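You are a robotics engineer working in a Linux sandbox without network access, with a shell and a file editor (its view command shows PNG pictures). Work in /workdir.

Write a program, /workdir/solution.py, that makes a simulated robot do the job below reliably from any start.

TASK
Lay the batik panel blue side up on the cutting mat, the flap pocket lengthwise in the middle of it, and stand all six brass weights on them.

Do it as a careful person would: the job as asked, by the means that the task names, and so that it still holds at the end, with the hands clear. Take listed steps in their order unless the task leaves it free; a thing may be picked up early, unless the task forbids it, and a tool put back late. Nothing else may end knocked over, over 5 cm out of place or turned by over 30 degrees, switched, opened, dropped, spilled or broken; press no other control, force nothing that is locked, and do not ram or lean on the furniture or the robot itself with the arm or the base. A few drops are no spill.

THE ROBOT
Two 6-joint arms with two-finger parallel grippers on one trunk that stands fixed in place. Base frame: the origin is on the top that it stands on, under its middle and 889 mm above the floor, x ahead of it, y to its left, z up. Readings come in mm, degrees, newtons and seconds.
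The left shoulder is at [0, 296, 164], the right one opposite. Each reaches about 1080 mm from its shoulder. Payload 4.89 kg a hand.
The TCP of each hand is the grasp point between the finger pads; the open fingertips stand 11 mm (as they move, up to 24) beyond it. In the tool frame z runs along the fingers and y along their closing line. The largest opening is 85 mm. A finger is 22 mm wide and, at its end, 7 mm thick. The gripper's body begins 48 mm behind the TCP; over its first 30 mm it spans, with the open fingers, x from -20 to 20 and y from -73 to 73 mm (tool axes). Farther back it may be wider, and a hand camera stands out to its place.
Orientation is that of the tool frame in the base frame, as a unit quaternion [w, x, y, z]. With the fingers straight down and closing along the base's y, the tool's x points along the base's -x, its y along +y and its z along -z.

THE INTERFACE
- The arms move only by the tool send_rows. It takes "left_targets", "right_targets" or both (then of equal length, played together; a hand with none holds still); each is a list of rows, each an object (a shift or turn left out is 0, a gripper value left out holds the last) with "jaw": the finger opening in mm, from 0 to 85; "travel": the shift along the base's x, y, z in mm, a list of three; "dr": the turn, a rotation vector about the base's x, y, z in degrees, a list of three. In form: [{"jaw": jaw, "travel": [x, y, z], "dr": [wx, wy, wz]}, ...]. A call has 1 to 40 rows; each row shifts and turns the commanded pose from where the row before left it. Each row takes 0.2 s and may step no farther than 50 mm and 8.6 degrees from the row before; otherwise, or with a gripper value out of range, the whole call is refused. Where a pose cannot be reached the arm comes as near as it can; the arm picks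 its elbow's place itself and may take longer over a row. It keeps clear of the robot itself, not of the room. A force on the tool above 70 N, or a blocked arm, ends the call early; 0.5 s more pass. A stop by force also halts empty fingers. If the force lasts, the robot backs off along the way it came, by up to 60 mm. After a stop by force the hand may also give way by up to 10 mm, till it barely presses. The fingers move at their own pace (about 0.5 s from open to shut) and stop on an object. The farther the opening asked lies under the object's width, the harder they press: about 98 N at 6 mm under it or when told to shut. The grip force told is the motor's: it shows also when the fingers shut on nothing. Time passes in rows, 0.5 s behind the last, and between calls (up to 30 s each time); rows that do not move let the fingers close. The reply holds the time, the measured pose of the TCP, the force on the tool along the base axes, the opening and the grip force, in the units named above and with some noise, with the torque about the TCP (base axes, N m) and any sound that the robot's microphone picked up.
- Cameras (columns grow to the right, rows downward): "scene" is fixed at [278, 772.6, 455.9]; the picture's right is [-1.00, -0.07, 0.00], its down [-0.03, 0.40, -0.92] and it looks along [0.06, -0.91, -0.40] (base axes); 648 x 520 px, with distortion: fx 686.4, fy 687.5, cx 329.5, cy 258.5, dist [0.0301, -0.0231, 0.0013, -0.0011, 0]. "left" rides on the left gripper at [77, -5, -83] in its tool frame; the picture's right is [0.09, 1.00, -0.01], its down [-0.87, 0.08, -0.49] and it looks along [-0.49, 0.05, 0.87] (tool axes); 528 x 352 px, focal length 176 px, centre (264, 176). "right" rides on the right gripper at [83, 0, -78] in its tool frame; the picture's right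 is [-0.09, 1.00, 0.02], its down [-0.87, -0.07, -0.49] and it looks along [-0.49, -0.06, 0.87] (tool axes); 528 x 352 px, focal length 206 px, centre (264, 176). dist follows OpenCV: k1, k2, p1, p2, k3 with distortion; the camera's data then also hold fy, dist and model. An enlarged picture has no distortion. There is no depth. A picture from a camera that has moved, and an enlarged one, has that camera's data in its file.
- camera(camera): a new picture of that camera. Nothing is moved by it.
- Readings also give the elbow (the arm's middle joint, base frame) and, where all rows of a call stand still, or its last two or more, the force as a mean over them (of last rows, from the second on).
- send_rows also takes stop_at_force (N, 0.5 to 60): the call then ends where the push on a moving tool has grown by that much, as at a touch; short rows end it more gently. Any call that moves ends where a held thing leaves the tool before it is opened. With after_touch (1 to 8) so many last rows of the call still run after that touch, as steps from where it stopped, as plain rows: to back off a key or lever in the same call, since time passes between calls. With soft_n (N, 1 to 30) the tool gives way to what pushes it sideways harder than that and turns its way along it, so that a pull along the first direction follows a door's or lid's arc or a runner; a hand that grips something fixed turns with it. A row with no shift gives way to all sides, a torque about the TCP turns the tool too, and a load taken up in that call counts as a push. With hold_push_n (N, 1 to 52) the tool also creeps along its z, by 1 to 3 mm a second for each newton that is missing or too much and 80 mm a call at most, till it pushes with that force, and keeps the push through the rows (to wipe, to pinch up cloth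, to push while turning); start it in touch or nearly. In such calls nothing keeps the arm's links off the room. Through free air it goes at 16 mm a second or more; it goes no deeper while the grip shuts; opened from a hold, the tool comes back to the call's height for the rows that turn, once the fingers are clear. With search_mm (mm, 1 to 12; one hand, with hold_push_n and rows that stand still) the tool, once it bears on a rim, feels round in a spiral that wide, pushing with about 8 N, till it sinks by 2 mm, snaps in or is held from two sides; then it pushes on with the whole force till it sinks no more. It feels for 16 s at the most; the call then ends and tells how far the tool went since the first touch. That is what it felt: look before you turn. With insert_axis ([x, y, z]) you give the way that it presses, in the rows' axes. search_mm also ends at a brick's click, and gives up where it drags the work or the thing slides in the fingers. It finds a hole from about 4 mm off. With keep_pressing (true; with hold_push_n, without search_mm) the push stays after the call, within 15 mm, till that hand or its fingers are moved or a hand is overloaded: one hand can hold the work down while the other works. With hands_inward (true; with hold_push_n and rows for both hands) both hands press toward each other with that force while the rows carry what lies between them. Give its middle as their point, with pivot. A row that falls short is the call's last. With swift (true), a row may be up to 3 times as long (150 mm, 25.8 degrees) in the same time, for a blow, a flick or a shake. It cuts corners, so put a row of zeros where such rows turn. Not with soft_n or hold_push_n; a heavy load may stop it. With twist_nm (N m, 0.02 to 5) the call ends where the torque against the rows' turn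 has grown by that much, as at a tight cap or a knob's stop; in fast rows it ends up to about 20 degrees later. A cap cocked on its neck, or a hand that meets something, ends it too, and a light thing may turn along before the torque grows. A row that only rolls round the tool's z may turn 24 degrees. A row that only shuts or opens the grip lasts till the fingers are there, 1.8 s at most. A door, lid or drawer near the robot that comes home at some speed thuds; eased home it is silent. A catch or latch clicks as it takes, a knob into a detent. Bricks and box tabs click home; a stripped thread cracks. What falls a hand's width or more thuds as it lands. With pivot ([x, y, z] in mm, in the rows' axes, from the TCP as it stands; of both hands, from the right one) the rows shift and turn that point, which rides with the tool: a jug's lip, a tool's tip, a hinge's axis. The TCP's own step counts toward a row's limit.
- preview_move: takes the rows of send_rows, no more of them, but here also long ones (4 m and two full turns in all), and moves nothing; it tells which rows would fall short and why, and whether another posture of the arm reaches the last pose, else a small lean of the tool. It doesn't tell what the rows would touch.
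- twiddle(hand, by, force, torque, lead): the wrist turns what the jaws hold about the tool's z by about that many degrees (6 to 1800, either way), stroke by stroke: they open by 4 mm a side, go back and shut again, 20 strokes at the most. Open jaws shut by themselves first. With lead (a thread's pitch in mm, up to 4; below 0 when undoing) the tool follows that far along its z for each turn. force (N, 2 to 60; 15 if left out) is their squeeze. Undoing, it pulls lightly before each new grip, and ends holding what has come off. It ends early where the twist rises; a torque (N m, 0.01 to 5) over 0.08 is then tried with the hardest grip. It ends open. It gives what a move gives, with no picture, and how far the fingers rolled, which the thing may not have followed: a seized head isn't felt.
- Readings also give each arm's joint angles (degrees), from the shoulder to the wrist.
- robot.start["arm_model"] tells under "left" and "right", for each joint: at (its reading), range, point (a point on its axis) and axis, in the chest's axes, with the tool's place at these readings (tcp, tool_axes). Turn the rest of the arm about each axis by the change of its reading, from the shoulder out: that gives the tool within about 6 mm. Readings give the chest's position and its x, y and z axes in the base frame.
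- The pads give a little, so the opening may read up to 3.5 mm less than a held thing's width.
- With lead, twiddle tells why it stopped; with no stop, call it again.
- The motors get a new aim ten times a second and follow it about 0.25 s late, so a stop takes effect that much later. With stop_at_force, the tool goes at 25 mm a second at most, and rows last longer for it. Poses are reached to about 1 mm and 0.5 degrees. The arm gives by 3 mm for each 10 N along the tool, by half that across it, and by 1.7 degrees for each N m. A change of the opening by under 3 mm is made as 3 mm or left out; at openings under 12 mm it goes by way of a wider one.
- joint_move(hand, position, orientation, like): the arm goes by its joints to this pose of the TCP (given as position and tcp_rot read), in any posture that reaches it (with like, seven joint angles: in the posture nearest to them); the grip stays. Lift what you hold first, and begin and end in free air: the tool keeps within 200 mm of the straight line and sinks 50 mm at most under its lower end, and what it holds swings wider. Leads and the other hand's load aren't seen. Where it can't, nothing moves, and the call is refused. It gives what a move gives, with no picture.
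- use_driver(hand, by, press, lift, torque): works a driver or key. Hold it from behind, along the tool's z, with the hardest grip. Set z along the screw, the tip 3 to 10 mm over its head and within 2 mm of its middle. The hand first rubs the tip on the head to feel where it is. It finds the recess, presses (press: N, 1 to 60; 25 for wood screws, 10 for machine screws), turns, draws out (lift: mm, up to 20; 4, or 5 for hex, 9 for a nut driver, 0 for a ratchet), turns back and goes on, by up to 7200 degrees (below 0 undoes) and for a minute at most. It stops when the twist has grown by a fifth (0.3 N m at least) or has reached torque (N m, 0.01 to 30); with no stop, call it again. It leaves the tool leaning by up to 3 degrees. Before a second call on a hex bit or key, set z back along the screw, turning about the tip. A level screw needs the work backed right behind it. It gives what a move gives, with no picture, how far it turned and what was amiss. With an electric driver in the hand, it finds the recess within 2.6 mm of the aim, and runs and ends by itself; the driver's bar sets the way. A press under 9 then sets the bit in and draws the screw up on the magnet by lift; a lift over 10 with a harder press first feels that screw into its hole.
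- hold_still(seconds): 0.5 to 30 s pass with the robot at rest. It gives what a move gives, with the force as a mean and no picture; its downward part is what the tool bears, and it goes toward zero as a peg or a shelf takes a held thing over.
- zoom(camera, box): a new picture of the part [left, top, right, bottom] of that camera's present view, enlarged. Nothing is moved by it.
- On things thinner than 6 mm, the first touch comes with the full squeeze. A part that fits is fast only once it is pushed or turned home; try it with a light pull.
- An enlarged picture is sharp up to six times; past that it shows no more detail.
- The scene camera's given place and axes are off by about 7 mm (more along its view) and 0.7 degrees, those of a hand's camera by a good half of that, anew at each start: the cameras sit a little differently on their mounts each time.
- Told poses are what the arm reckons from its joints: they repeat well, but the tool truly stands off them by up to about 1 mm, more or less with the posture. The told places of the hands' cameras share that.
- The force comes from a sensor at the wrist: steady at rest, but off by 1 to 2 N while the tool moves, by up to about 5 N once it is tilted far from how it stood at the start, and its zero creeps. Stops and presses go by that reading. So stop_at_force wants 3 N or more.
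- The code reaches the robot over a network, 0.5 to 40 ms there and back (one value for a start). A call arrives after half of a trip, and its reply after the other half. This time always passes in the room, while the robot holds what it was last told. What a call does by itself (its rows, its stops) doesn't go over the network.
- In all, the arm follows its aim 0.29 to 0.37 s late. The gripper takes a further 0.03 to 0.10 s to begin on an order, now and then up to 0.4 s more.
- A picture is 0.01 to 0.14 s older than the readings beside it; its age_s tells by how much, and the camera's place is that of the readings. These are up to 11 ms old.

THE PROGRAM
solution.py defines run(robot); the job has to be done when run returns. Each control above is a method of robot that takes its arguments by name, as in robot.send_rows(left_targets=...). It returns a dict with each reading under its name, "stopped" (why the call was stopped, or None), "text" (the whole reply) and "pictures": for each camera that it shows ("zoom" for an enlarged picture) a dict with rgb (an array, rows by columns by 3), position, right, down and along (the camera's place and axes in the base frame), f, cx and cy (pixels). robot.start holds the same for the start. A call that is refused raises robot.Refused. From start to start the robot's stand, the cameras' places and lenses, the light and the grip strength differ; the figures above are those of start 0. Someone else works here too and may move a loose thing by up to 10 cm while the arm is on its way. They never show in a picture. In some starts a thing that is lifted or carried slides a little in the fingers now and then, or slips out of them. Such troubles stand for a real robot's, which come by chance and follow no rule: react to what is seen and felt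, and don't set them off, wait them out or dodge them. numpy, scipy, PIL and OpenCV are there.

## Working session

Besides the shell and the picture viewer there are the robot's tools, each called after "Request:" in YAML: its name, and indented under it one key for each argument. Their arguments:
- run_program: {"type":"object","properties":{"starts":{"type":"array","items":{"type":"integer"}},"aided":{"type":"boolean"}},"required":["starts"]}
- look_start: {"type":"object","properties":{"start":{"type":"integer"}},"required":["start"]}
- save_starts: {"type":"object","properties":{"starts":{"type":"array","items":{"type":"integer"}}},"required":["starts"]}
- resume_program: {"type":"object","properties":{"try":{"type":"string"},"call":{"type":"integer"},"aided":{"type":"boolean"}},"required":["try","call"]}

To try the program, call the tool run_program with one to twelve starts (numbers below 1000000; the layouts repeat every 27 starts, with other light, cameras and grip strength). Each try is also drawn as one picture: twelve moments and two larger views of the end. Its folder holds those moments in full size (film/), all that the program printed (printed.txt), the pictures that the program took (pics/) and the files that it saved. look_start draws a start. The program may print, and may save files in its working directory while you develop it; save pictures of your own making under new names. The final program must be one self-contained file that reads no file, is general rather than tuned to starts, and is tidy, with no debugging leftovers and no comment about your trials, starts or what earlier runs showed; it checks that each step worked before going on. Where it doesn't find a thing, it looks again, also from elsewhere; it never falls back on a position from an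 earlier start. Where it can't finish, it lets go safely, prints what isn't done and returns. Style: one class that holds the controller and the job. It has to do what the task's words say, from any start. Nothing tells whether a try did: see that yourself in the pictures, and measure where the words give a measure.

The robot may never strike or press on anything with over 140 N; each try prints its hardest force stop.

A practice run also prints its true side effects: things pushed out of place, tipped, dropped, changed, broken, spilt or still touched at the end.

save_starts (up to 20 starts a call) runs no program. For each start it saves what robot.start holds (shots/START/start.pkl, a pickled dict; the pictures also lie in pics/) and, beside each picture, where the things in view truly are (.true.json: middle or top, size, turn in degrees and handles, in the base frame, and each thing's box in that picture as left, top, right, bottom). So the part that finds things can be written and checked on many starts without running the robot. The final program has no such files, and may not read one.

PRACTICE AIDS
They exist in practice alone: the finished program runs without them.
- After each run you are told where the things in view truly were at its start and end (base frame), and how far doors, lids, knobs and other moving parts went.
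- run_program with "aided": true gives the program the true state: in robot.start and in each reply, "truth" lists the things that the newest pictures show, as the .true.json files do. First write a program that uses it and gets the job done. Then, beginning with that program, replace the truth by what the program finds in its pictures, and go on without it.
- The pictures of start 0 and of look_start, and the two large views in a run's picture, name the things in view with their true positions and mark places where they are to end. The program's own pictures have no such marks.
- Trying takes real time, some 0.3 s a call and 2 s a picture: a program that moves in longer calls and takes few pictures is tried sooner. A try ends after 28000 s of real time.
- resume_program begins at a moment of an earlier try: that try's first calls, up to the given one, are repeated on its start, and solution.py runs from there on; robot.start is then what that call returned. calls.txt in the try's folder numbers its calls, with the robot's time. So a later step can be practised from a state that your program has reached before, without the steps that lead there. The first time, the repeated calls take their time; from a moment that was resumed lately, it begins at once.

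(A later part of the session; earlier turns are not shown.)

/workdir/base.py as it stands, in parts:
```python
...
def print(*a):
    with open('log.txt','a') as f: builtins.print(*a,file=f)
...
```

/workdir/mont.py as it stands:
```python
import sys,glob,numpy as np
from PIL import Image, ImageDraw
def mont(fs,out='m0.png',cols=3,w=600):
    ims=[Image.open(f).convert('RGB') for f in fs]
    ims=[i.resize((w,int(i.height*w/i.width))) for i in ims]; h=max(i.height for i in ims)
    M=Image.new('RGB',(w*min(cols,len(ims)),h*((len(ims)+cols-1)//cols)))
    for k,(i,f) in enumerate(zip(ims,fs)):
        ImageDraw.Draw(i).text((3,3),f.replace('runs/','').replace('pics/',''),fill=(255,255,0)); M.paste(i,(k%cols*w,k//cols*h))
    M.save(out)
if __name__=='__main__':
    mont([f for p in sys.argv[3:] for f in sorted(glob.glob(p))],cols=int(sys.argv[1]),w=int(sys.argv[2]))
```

Request:
run_program:
  starts: [1003,2417,5120,7781,12345,23456,48002,90210,314159,777013]

```text
start 1003: the program ran to its end; ended at 273 s after 185 calls; force stops 0; side effects: none; picture: runs/043_start1003/film.png
truly, at the start (base frame, mm): batik panel middle [412.0, 235.0, -8.0], its own corners [[256.0, 380.0, -9.0], [232.0, 109.0, -8.0], [575.0, 95.0, -8.0], [595.0, 357.0, -8.0]], 100% lying open; flap pocket middle [363.0, 244.0, -5.0], its own corners [[265.0, 416.0, -8.0], [168.0, 274.0, -8.0], [422.0, 83.0, -6.0], [534.0, 247.0, -5.0]], 100% lying open; brass pattern weight middle [180.0, -321.0, 9.0], turned 163.0 degrees; brass pattern weight middle [233.0, -322.0, 9.0], turned -91.0 degrees; brass pattern weight middle [286.0, -323.0, 9.0], turned -91.0 degrees; brass pattern weight middle [339.0, -325.0, 9.0], turned -91.0 degrees; brass pattern weight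 middle [392.0, -326.0, 9.0], turned -91.0 degrees; brass pattern weight middle [445.0, -327.0, 9.0], turned -91.0 degrees; green cutting mat middle [362.0, -98.0, -8.0], turned -93.0 degrees; small spray bottle middle [314.0, -520.0, 103.0], turned -71.0 degrees; wooden weight tray middle [313.0, -324.0, -5.0], turned -91.0 degrees
truly, at the end (base frame, mm): batik panel middle [362.0, -101.0, -4.0], its own corners [[203.0, 41.0, -4.0], [188.0, -228.0, -3.0], [528.0, -237.0, -2.0], [542.0, 25.0, -4.0]], 100% lying open; flap pocket middle [368.0, -101.0, -1.0], its own corners [[195.0, -6.0, -2.0], [186.0, -178.0, -1.0], [502.0, -207.0, 1.0], [512.0, -9.0, -2.0]], 100% lying open; brass pattern weight middle [219.0, -200.0, 12.0], turned 163.0 degrees; brass pattern weight middle [228.0, 15.0, 12.0], turned -91.0 degrees; brass pattern weight middle [337.0, -148.0, 14.0], turned -92.0 degrees; brass pattern weight middle [344.0, -43.0, 14.0], turned -92.0 degrees; brass pattern weight middle [464.0, -154.0, 14.0], turned -93.0 degrees; brass pattern weight middle [469.0, -51.0, 14.0], turned -94.0 degrees; green cutting mat middle [362.0, -98.0, -8.0], turned -93.0 degrees; wooden weight tray middle [313.0, -324.0, -5.0], turned -91.0 degrees; small spray bottle middle [314.0, -520.0, 103.0], turned -71.0 degrees
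Done: the panel lies on the mat, the pocket on it, and six weights on them.

start 2417: the program ran to its end; ended at 282 s after 185 calls; force stops 0; side effects: none; picture: runs/043_start2417/film.png
truly, at the start (base frame, mm): batik panel middle [515.0, 229.0, -7.0], its own corners [[389.0, 400.0, -7.0], [315.0, 139.0, -7.0], [649.0, 60.0, -7.0], [718.0, 314.0, -7.0]], 100% lying open; flap pocket middle [469.0, 246.0, -4.0], its own corners [[404.0, 433.0, -7.0], [283.0, 313.0, -7.0], [496.0, 78.0, -5.0], [637.0, 217.0, -4.0]], 100% lying open; brass pattern weight middle [183.0, -274.0, 10.0], turned 78.0 degrees; brass pattern weight middle [235.0, -285.0, 10.0], turned -102.0 degrees; brass pattern weight middle [287.0, -296.0, 10.0], turned -102.0 degrees; brass pattern weight middle [339.0, -307.0, 10.0], turned -102.0 degrees; brass pattern weight middle [391.0, -318.0, 10.0], turned -102.0 degrees; brass pattern weight middle [443.0, -329.0, 10.0], turned -102.0 degrees; green cutting mat middle [409.0, -80.0, -6.0], turned -104.0 degrees; small spray bottle middle [267.0, -474.0, 104.0], turned -24.0 degrees; wooden weight tray middle [313.0, -302.0, -3.0], turned -102.0 degrees
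truly, at the end (base frame, mm): batik panel middle [411.0, -86.0, -3.0], its own corners [[285.0, 85.0, -3.0], [212.0, -175.0, -1.0], [545.0, -255.0, 0.0], [614.0, -1.0, -3.0]], 100% lying open; flap pocket middle [416.0, -87.0, 0.0], its own corners [[263.0, 38.0, -1.0], [222.0, -128.0, 1.0], [527.0, -216.0, 2.0], [574.0, -23.0, 0.0]], 100% lying open; brass pattern weight middle [247.0, -157.0, 13.0], turned 77.0 degrees; brass pattern weight middle [303.0, 54.0, 13.0], turned -102.0 degrees; brass pattern weight middle [500.0, -164.0, 15.0], turned -103.0 degrees; brass pattern weight middle [401.0, -31.0, 15.0], turned -103.0 degrees; brass pattern weight middle [373.0, -134.0, 15.0], turned -104.0 degrees; brass pattern weight middle [525.0, -63.0, 15.0], turned -103.0 degrees; green cutting mat middle [409.0, -80.0, -6.0], turned -104.0 degrees; wooden weight tray middle [313.0, -302.0, -3.0], turned -102.0 degrees; small spray bottle middle [267.0, -474.0, 104.0], turned -24.0 degrees
Done: the panel lies on the mat, the pocket on it, and six weights on them.

start 5120: the program ran to its end; ended at 278 s after 185 calls; force stops 0; side effects: none; picture: runs/043_start5120/film.png
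truly, at the start (base frame, mm): batik panel middle [425.0, 300.0, -1.0], its own corners [[273.0, 448.0, -1.0], [242.0, 179.0, -1.0], [584.0, 155.0, -1.0], [611.0, 416.0, -1.0]], 100% lying open; flap pocket middle [377.0, 310.0, 2.0], its own corners [[283.0, 484.0, -1.0], [182.0, 345.0, -1.0], [431.0, 147.0, 1.0], [548.0, 308.0, 2.0]], 100% lying open; brass pattern weight middle [179.0, -251.0, 16.0], turned 75.0 degrees; brass pattern weight middle [232.0, -253.0, 16.0], turned -93.0 degrees; brass pattern weight middle [285.0, -256.0, 16.0], turned -93.0 degrees; brass pattern weight middle [337.0, -258.0, 16.0], turned -93.0 degrees; brass pattern weight middle [390.0, -261.0, 16.0], turned -93.0 degrees; brass pattern weight middle [443.0, -263.0, 16.0], turned -93.0 degrees; green cutting mat middle [361.0, -39.0, -1.0], turned -93.0 degrees; small spray bottle middle [348.0, -448.0, 110.0], turned 154.0 degrees; wooden weight tray middle [311.0, -257.0, 2.0], turned -93.0 degrees
truly, at the end (base frame, mm): batik panel middle [361.0, -43.0, 3.0], its own corners [[199.0, 94.0, 3.0], [190.0, -175.0, 4.0], [529.0, -177.0, 4.0], [538.0, 86.0, 3.0]], 100% lying open; flap pocket middle [365.0, -43.0, 6.0], its own corners [[189.0, 46.0, 4.0], [186.0, -126.0, 9.0], [503.0, -145.0, 7.0], [506.0, 53.0, 6.0]], 100% lying open; brass pattern weight middle [217.0, -152.0, 19.0], turned 76.0 degrees; brass pattern weight middle [221.0, 68.0, 19.0], turned -93.0 degrees; brass pattern weight middle [334.0, -97.0, 21.0], turned -94.0 degrees; brass pattern weight middle [337.0, 9.0, 21.0], turned -94.0 degrees; brass pattern weight middle [464.0, -99.0, 21.0], turned -94.0 degrees; brass pattern weight middle [465.0, 9.0, 21.0], turned -94.0 degrees; green cutting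 mat middle [361.0, -39.0, -1.0], turned -93.0 degrees; wooden weight tray middle [311.0, -257.0, 2.0], turned -93.0 degrees; small spray bottle middle [348.0, -448.0, 110.0], turned 154.0 degrees
Done: the panel lies on the mat, the pocket on it, and six weights on them.

start 7781: the program ran to its end; ended at 265 s after 179 calls; force stops 0; side effects: none; picture: runs/043_start7781/film.png
truly, at the start (base frame, mm): batik panel middle [490.0, 238.0, -3.0], its own corners [[339.0, 388.0, -3.0], [306.0, 118.0, -3.0], [649.0, 92.0, -3.0], [677.0, 354.0, -3.0]], 100% lying open; flap pocket middle [442.0, 248.0, 1.0], its own corners [[349.0, 423.0, -3.0], [247.0, 285.0, -3.0], [495.0, 86.0, -1.0], [613.0, 246.0, 1.0]], 100% lying open; brass pattern weight middle [241.0, -311.0, 14.0], turned -31.0 degrees; brass pattern weight middle [294.0, -313.0, 14.0], turned -93.0 degrees; brass pattern weight middle [347.0, -316.0, 14.0], turned -93.0 degrees; brass pattern weight middle [400.0, -319.0, 14.0], turned -93.0 degrees; brass pattern weight middle [453.0, -322.0, 14.0], turned -93.0 degrees; brass pattern weight middle [506.0, -324.0, 14.0], turned -93.0 degrees; green cutting mat middle [425.0, -100.0, -2.0], turned -93.0 degrees; wooden weight tray middle [373.0, -318.0, 1.0], turned -93.0 degrees
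truly, at the end (base frame, mm): batik panel middle [431.0, -102.0, 1.0], its own corners [[273.0, 40.0, 1.0], [257.0, -230.0, 2.0], [595.0, -241.0, 4.0], [612.0, 21.0, 1.0]], 100% lying open; flap pocket middle [433.0, -101.0, 4.0], its own corners [[259.0, -6.0, 3.0], [251.0, -177.0, 6.0], [567.0, -207.0, 7.0], [576.0, -8.0, 4.0]], 100% lying open; brass pattern weight middle [288.0, -205.0, 18.0], turned -32.0 degrees; brass pattern weight middle [297.0, 11.0, 18.0], turned -94.0 degrees; brass pattern weight middle [401.0, -151.0, 20.0], turned -94.0 degrees; brass pattern weight middle [406.0, -47.0, 20.0], turned -94.0 degrees; brass pattern weight middle [528.0, -157.0, 20.0], turned -94.0 degrees; brass pattern weight middle [532.0, -53.0, 20.0], turned -94.0 degrees; green cutting mat middle [425.0, -100.0, -2.0], turned -93.0 degrees; wooden weight tray middle [373.0, -318.0, 1.0], turned -93.0 degrees
truly, parts that move: iron filler lid turns from 0 (shut) to 85 (open) degrees: 0 at the start, 0 to 0 on the way, 0 at the end
Done: the panel lies on the mat, the pocket on it, and six weights on them.

start 12345: the program ran to its end; ended at 280 s after 185 calls; force stops 0; side effects: none; picture: runs/043_start12345/film.png
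truly, at the start (base frame, mm): batik panel middle [431.0, 341.0, 0.0], its own corners [[269.0, 478.0, 0.0], [257.0, 207.0, 0.0], [600.0, 207.0, 0.0], [609.0, 470.0, 0.0]], 100% lying open; flap pocket middle [382.0, 347.0, 3.0], its own corners [[277.0, 515.0, 0.0], [186.0, 369.0, 0.0], [447.0, 189.0, 2.0], [553.0, 358.0, 3.0]], 100% lying open; brass pattern weight middle [223.0, -225.0, 17.0], turned 92.0 degrees; brass pattern weight middle [276.0, -224.0, 17.0], turned -89.0 degrees; brass pattern weight middle [329.0, -223.0, 17.0], turned -89.0 degrees; brass pattern weight middle [382.0, -222.0, 17.0], turned -89.0 degrees; brass pattern weight middle [435.0, -221.0, 17.0], turned -89.0 degrees; brass pattern weight middle [488.0, -219.0, 17.0], turned -89.0 degrees; green cutting mat middle [398.0, 11.0, 1.0], turned -88.0 degrees; small spray bottle middle [414.0, -425.0, 111.0], turned 161.0 degrees; wooden weight tray middle [356.0, -222.0, 4.0], turned -89.0 degrees
truly, at the end (base frame, mm): batik panel middle [403.0, 8.0, 4.0], its own corners [[234.0, 136.0, 4.0], [238.0, -132.0, 4.0], [579.0, -115.0, 7.0], [573.0, 147.0, 4.0]], 100% lying open; flap pocket middle [408.0, 11.0, 7.0], its own corners [[227.0, 90.0, 5.0], [234.0, -81.0, 10.0], [551.0, -83.0, 10.0], [544.0, 115.0, 7.0]], 100% lying open; brass pattern weight middle [265.0, -105.0, 21.0], turned 92.0 degrees; brass pattern weight middle [258.0, 111.0, 20.0], turned -88.0 degrees; brass pattern weight middle [379.0, -42.0, 22.0], turned -88.0 degrees; brass pattern weight middle [375.0, 61.0, 22.0], turned -88.0 degrees; brass pattern weight middle [507.0, -39.0, 22.0], turned -87.0 degrees; brass pattern weight middle [504.0, 66.0, 22.0], turned -88.0 degrees; green cutting mat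 middle [398.0, 11.0, 1.0], turned -88.0 degrees; wooden weight tray middle [356.0, -222.0, 4.0], turned -89.0 degrees; small spray bottle middle [414.0, -425.0, 111.0], turned 161.0 degrees
truly, parts that move: iron filler lid turns from 0 (shut) to 85 (open) degrees: 0 at the start, 0 to 0 on the way, 0 at the end; iron heat dial turns from 0 (shut) to 270 (open) degrees: 270 at the start, 270 to 270 on the way, 270 at the end
Done: the panel lies on the mat, the pocket on it, and six weights on them.

start 23456: the program ran to its end; ended at 276 s after 185 calls; force stops 0; side effects: none; picture: runs/043_start23456/film.png
truly, at the start (base frame, mm): batik panel middle [472.0, 231.0, -8.0], its own corners [[329.0, 388.0, -8.0], [282.0, 121.0, -8.0], [622.0, 76.0, -8.0], [665.0, 336.0, -8.0]], 100% lying open; flap pocket middle [424.0, 244.0, -5.0], its own corners [[341.0, 423.0, -8.0], [232.0, 291.0, -8.0], [468.0, 78.0, -6.0], [595.0, 232.0, -5.0]], 100% lying open; brass pattern weight middle [192.0, -303.0, 9.0], turned -53.0 degrees; brass pattern weight middle [245.0, -309.0, 9.0], turned -96.0 degrees; brass pattern weight middle [298.0, -315.0, 9.0], turned -96.0 degrees; brass pattern weight middle [350.0, -321.0, 9.0], turned -96.0 degrees; brass pattern weight middle [403.0, -326.0, 9.0], turned -96.0 degrees; brass pattern weight middle [456.0, -332.0, 9.0], turned -96.0 degrees; green cutting mat middle [393.0, -98.0, -7.0], turned -95.0 degrees; small spray bottle middle [257.0, -523.0, 103.0], turned -117.0 degrees; wooden weight tray middle [324.0, -318.0, -4.0], turned -96.0 degrees
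truly, at the end (base frame, mm): batik panel middle [395.0, -102.0, -4.0], its own corners [[241.0, 45.0, -4.0], [217.0, -221.0, 0.0], [556.0, -244.0, 0.0], [580.0, 17.0, -4.0]], 100% lying open; flap pocket middle [401.0, -101.0, -1.0], its own corners [[230.0, -2.0, -2.0], [217.0, -173.0, 3.0], [532.0, -210.0, 2.0], [547.0, -12.0, -1.0]], 100% lying open; brass pattern weight middle [247.0, -200.0, 12.0], turned -53.0 degrees; brass pattern weight middle [264.0, 17.0, 12.0], turned -97.0 degrees; brass pattern weight middle [366.0, -152.0, 14.0], turned -95.0 degrees; brass pattern weight middle [374.0, -48.0, 14.0], turned -97.0 degrees; brass pattern weight middle [494.0, -162.0, 14.0], turned -95.0 degrees; brass pattern weight middle [503.0, -57.0, 14.0], turned -95.0 degrees; green cutting mat middle [393.0, -98.0, -7.0], turned -95.0 degrees; wooden weight tray middle [324.0, -318.0, -4.0], turned -96.0 degrees; small spray bottle middle [257.0, -523.0, 103.0], turned -117.0 degrees
truly, parts that move: iron heat dial turns from 0 (shut) to 270 (open) degrees: 270 at the start, 270 to 270 on the way, 270 at the end
Done: the panel lies on the mat, the pocket on it, and six weights on them.

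start 48002: the program ran to its end; ended at 283 s after 185 calls; force stops 0; side effects: none; picture: runs/043_start48002/film.png
truly, at the start (base frame, mm): batik panel middle [464.0, 236.0, -6.0], its own corners [[317.0, 390.0, -6.0], [276.0, 122.0, -6.0], [618.0, 86.0, -6.0], [654.0, 346.0, -6.0]], 100% lying open; flap pocket middle [416.0, 248.0, -2.0], its own corners [[328.0, 425.0, -5.0], [222.0, 290.0, -5.0], [464.0, 84.0, -3.0], [586.0, 241.0, -2.0]], 100% lying open; brass pattern weight middle [198.0, -305.0, 12.0], turned 78.0 degrees; brass pattern weight middle [251.0, -309.0, 12.0], turned -95.0 degrees; brass pattern weight middle [304.0, -314.0, 12.0], turned -95.0 degrees; brass pattern weight middle [357.0, -318.0, 12.0], turned -95.0 degrees; brass pattern weight middle [409.0, -322.0, 12.0], turned -95.0 degrees; brass pattern weight middle [462.0, -327.0, 12.0], turned -95.0 degrees; green cutting mat middle [388.0, -100.0, -5.0], turned -95.0 degrees; small spray bottle middle [298.0, -511.0, 106.0], turned 133.0 degrees; wooden weight tray middle [330.0, -316.0, -2.0], turned -95.0 degrees
truly, at the end (base frame, mm): batik panel middle [389.0, -104.0, -1.0], its own corners [[237.0, 44.0, -2.0], [210.0, -224.0, 0.0], [549.0, -247.0, 2.0], [575.0, 14.0, -2.0]], 100% lying open; flap pocket middle [396.0, -104.0, 2.0], its own corners [[226.0, -3.0, 0.0], [211.0, -174.0, 3.0], [526.0, -215.0, 4.0], [543.0, -18.0, 1.0]], 100% lying open; brass pattern weight middle [242.0, -199.0, 15.0], turned 77.0 degrees; brass pattern weight middle [260.0, 14.0, 15.0], turned -96.0 degrees; brass pattern weight middle [369.0, -50.0, 17.0], turned -94.0 degrees; brass pattern weight middle [360.0, -154.0, 17.0], turned -94.0 degrees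; brass pattern weight middle [487.0, -166.0, 17.0], turned -95.0 degrees; brass pattern weight middle [496.0, -63.0, 17.0], turned -95.0 degrees; green cutting mat middle [388.0, -100.0, -5.0], turned -95.0 degrees; wooden weight tray middle [330.0, -316.0, -2.0], turned -95.0 degrees; small spray bottle middle [298.0, -511.0, 106.0], turned 133.0 degrees
truly, parts that move: iron heat dial turns from 0 (shut) to 270 (open) degrees: 270 at the start, 270 to 270 on the way, 270 at the end
Done: the panel lies on the mat, the pocket on it, and six weights on them.

start 90210: the program ran to its end; ended at 263 s after 179 calls; force stops 0; side effects: none; picture: runs/043_start90210/film.png
truly, at the start (base frame, mm): batik panel middle [430.0, 236.0, -1.0], its own corners [[274.0, 380.0, -1.0], [251.0, 109.0, -1.0], [594.0, 96.0, -1.0], [613.0, 358.0, -1.0]], 100% lying open; flap pocket middle [381.0, 244.0, 2.0], its own corners [[282.0, 416.0, -1.0], [186.0, 274.0, -1.0], [440.0, 84.0, 1.0], [552.0, 248.0, 2.0]], 100% lying open; brass pattern weight middle [200.0, -322.0, 16.0], turned 119.0 degrees; brass pattern weight middle [253.0, -322.0, 16.0], turned -91.0 degrees; brass pattern weight middle [306.0, -323.0, 16.0], turned -91.0 degrees; brass pattern weight middle [359.0, -324.0, 16.0], turned -91.0 degrees; brass pattern weight middle [412.0, -325.0, 16.0], turned -91.0 degrees; brass pattern weight middle [465.0, -326.0, 16.0], turned -91.0 degrees; green cutting mat middle [377.0, -104.0, -1.0], turned -91.0 degrees; small spray bottle middle [248.0, -496.0, 110.0], turned -117.0 degrees; wooden weight tray middle [333.0, -324.0, 2.0], turned -91.0 degrees
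truly, at the end (base frame, mm): batik panel middle [380.0, -107.0, 3.0], its own corners [[216.0, 28.0, 3.0], [210.0, -241.0, 4.0], [551.0, -238.0, 5.0], [556.0, 24.0, 3.0]], 100% lying open; flap pocket middle [384.0, -107.0, 6.0], its own corners [[207.0, -20.0, 4.0], [205.0, -191.0, 9.0], [522.0, -207.0, 9.0], [524.0, -9.0, 5.0]], 100% lying open; brass pattern weight middle [240.0, -218.0, 19.0], turned 119.0 degrees; brass pattern weight middle [241.0, 1.0, 19.0], turned -91.0 degrees; brass pattern weight middle [355.0, -161.0, 21.0], turned -92.0 degrees; brass pattern weight middle [355.0, -56.0, 21.0], turned -93.0 degrees; brass pattern weight middle [484.0, -161.0, 21.0], turned -94.0 degrees; brass pattern weight middle [483.0, -57.0, 21.0], turned -91.0 degrees; green cutting mat middle [377.0, -104.0, -1.0], turned -91.0 degrees; wooden weight tray middle [333.0, -324.0, 2.0], turned -91.0 degrees; small spray bottle middle [248.0, -496.0, 110.0], turned -117.0 degrees
Done: the panel lies on the mat, the pocket on it, and six weights on them.

start 314159: the program ran to its end; ended at 281 s after 185 calls; force stops 0; side effects: none; picture: runs/043_start314159/film.png
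truly, at the start (base frame, mm): batik panel middle [515.0, 229.0, -7.0], its own corners [[389.0, 400.0, -7.0], [315.0, 139.0, -7.0], [649.0, 60.0, -7.0], [718.0, 314.0, -7.0]], 100% lying open; flap pocket middle [469.0, 247.0, -4.0], its own corners [[404.0, 434.0, -7.0], [283.0, 313.0, -7.0], [496.0, 78.0, -5.0], [637.0, 218.0, -4.0]], 100% lying open; brass pattern weight middle [183.0, -274.0, 10.0], turned 78.0 degrees; brass pattern weight middle [235.0, -285.0, 10.0], turned -102.0 degrees; brass pattern weight middle [287.0, -296.0, 10.0], turned -102.0 degrees; brass pattern weight middle [339.0, -307.0, 10.0], turned -102.0 degrees; brass pattern weight middle [391.0, -318.0, 10.0], turned -102.0 degrees; brass pattern weight middle [443.0, -329.0, 10.0], turned -102.0 degrees; green cutting mat middle [409.0, -79.0, -6.0], turned -104.0 degrees; small spray bottle middle [267.0, -474.0, 104.0], turned -24.0 degrees; wooden weight tray middle [313.0, -302.0, -3.0], turned -102.0 degrees
truly, at the end (base frame, mm): batik panel middle [413.0, -82.0, -3.0], its own corners [[287.0, 89.0, -3.0], [215.0, -172.0, -2.0], [546.0, -251.0, 0.0], [615.0, 2.0, -3.0]], 100% lying open; flap pocket middle [416.0, -84.0, 0.0], its own corners [[263.0, 42.0, -1.0], [222.0, -125.0, 1.0], [527.0, -214.0, 2.0], [575.0, -21.0, 0.0]], 100% lying open; brass pattern weight middle [249.0, -153.0, 14.0], turned 77.0 degrees; brass pattern weight middle [302.0, 58.0, 13.0], turned -102.0 degrees; brass pattern weight middle [374.0, -127.0, 15.0], turned -103.0 degrees; brass pattern weight middle [399.0, -25.0, 15.0], turned -103.0 degrees; brass pattern weight middle [497.0, -158.0, 15.0], turned -103.0 degrees; brass pattern weight middle [522.0, -55.0, 15.0], turned -103.0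 degrees; green cutting mat middle [409.0, -79.0, -6.0], turned -104.0 degrees; wooden weight tray middle [313.0, -302.0, -3.0], turned -102.0 degrees; small spray bottle middle [267.0, -474.0, 104.0], turned -24.0 degrees
truly, parts that move: iron heat dial turns from 0 (shut) to 270 (open) degrees: 270 at the start, 270 to 270 on the way, 270 at the end
Done: the panel lies on the mat, the pocket on it, and six weights on them.

start 777013: the program ran to its end; ended at 266 s after 190 calls; force stops 0; side effects: none; picture: runs/043_start777013/film.png
truly, at the start (base frame, mm): batik panel middle [439.0, 176.0, -3.0], its own corners [[293.0, 331.0, -3.0], [251.0, 62.0, -3.0], [592.0, 24.0, -3.0], [630.0, 285.0, -3.0]], 100% lying open; flap pocket middle [391.0, 188.0, 0.0], its own corners [[304.0, 366.0, -3.0], [198.0, 231.0, -3.0], [438.0, 24.0, -1.0], [562.0, 179.0, 0.0]], 100% lying open; brass pattern weight middle [170.0, -364.0, 14.0], turned -178.0 degrees; brass pattern weight middle [223.0, -368.0, 14.0], turned -95.0 degrees; brass pattern weight middle [276.0, -373.0, 14.0], turned -95.0 degrees; brass pattern weight middle [328.0, -378.0, 14.0], turned -95.0 degrees; brass pattern weight middle [381.0, -382.0, 14.0], turned -95.0 degrees; brass pattern weight middle [434.0, -387.0, 14.0], turned -95.0 degrees; green cutting mat middle [370.0, -158.0, -2.0], turned -94.0 degrees; small spray bottle middle [333.0, -596.0, 108.0], turned 112.0 degrees; wooden weight tray middle [302.0, -375.0, 0.0], turned -95.0 degrees
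truly, at the end (base frame, mm): batik panel middle [373.0, -160.0, 1.0], its own corners [[220.0, -13.0, 1.0], [195.0, -281.0, 2.0], [533.0, -302.0, 3.0], [558.0, -41.0, 1.0]], 100% lying open; flap pocket middle [378.0, -158.0, 4.0], its own corners [[207.0, -58.0, 3.0], [194.0, -229.0, 6.0], [509.0, -267.0, 7.0], [524.0, -69.0, 4.0]], 100% lying open; brass pattern weight middle [226.0, -257.0, 17.0], turned -176.0 degrees; brass pattern weight middle [243.0, -44.0, 18.0], turned -95.0 degrees; brass pattern weight middle [343.0, -208.0, 19.0], turned -93.0 degrees; brass pattern weight middle [352.0, -105.0, 19.0], turned -94.0 degrees; brass pattern weight middle [470.0, -218.0, 19.0], turned -94.0 degrees; brass pattern weight middle [478.0, -114.0, 19.0], turned -94.0 degrees; green cutting mat middle [370.0, -158.0, -2.0], turned -94.0 degrees; wooden weight tray middle [302.0, -375.0, 1.0], turned -95.0 degrees; small spray bottle middle [333.0, -596.0, 108.0], turned 112.0 degrees
truly, parts that move: iron heat dial turns from 0 (shut) to 270 (open) degrees: 270 at the start, 270 to 270 on the way, 270 at the end
Done: the panel lies on the mat, the pocket on it, and six weights on them.
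```

```bash
cd /workdir && python - <<'E'
import glob,itertools
ab={'send_rows':'s','hold_still':'h','zoom':'Z','camera':'C','preview_move':'p'}
for d in sorted(glob.glob('runs/043_start*')):
    s=[ab.get(l.split()[3],l) for l in open(d+'/calls.txt')]
    print(d[5:], ' '.join(k+(str(n) if n>1 else '') for k,n in ((k,len(list(g))) for k,g in itertools.groupby(s))).replace(' h Z','hZ'))
E
python mont.py 4 480 $(for d in runs/043_start*; do ls $d/pics/*zoom.png | tail -1; done); cmp solution.py runs/043_start1003/solution.py && cmp solution.py runs/037_start14/solution.py && echo same; grep -n -i -E "truth|open\(|imwrite|debug|pickle" solution.py
```

```text
043_start1003 s4 h C s5hZ shZ shZ shZ shZ s4 C2 s20hZ shZ s4 C2 s18hZ shZ s4hZ shZ p s Z s10 p s Z s10 p s Z s10 p s Z s10 p s Z s10 p s Z s12hZ shZ shZ shZ
043_start12345 s4 h C s5hZ shZ shZ shZ shZ s4 C2 s20hZ shZ s4 C2 s18hZ shZ s4hZ shZ p s Z s10 p s Z s10 p s Z s10 p s Z s10 p s Z s10 p s Z s12hZ shZ shZ shZ
043_start23456 s4 h C s5hZ shZ shZ shZ shZ s4 C2 s20hZ shZ s4 C2 s18hZ shZ s4hZ shZ p s Z s10 p s Z s10 p s Z s10 p s Z s10 p s Z s10 p s Z s12hZ shZ shZ shZ
043_start2417 s4 h C s5hZ shZ shZ shZ shZ s4 C2 s20hZ shZ s4 C2 s18hZ shZ s4hZ shZ p s Z s10 p s Z s10 p s Z s10 p s Z s10 p s Z s10 p s Z s12hZ shZ shZ shZ
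043_start314159 s4 h C s5hZ shZ shZ shZ shZ s4 C2 s20hZ shZ s4 C2 s18hZ shZ s4hZ shZ p s Z s10 p s Z s10 p s Z s10 p s Z s10 p s Z s10 p s Z s12hZ shZ shZ shZ
043_start48002 s4 h C s5hZ shZ shZ shZ shZ s4 C2 s20hZ shZ s4 C2 s18hZ shZ s4hZ shZ p s Z s10 p s Z s10 p s Z s10 p s Z s10 p s Z s10 p s Z s12hZ shZ shZ shZ
043_start5120 s4 h C s5hZ shZ shZ shZ shZ s4 C2 s20hZ shZ s4 C2 s18hZ shZ s4hZ shZ p s Z s10 p s Z s10 p s Z s10 p s Z s10 p s Z s10 p s Z s12hZ shZ shZ shZ
043_start777013 s4 h C s5hZ shZ shZ shZ shZ s4 C2 s20hZ shZ s4 C2 s18hZ shZ s4hZ shZ p s Z s10 p s Z s10 p s Z s10 p s Z s10 p s Z s10 p6 s Z s12hZ shZ shZ shZ
043_start7781 s4 h C s5hZ shZ shZ shZ shZ s4 C2 s20hZ shZ s4 C2 s18hZ shZ s4hZ shZ p s Z s10 p s Z s10 p s Z s10 p s Z s10 p s Z s10 p s Z s12hZ shZ
043_start90210 s4 h C s5hZ shZ shZ shZ shZ s4 C2 s20hZ shZ s4 C2 s18hZ shZ s4hZ shZ p s Z s10 p s Z s10 p s Z s10 p s Z s10 p s Z s10 p s Z s12hZ shZ
same
```

View /workdir/m0.png

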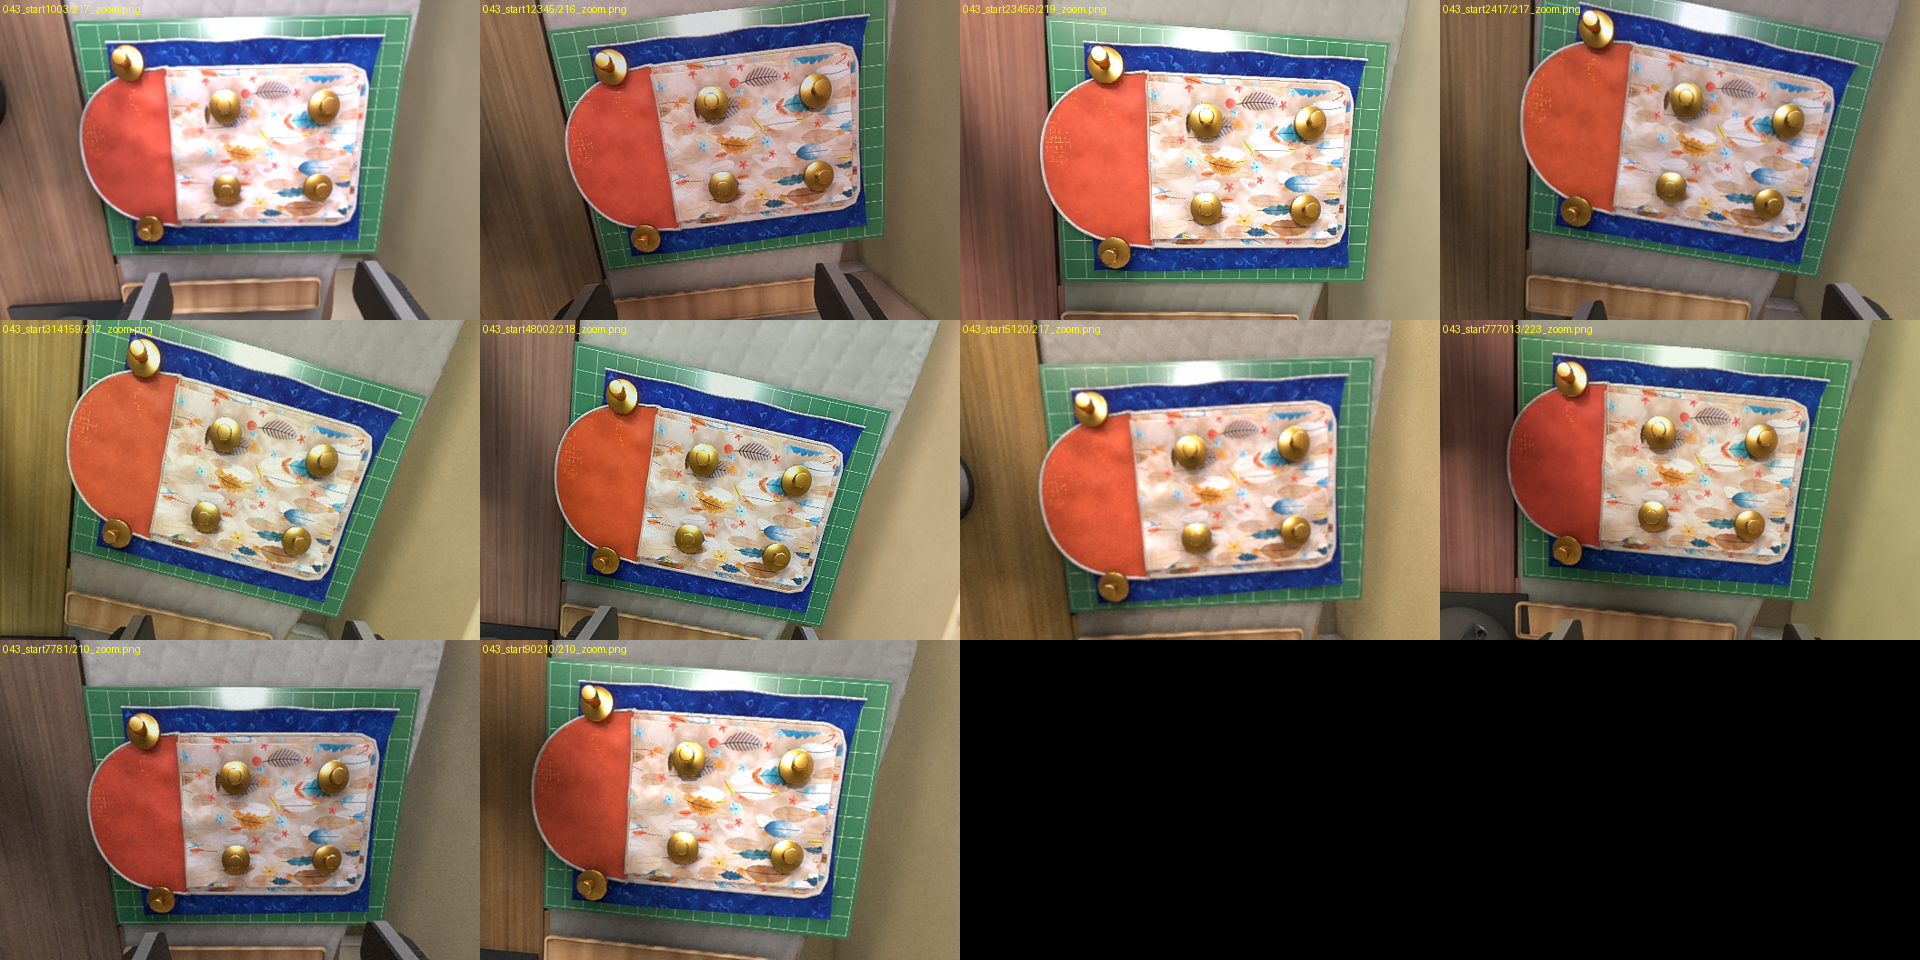

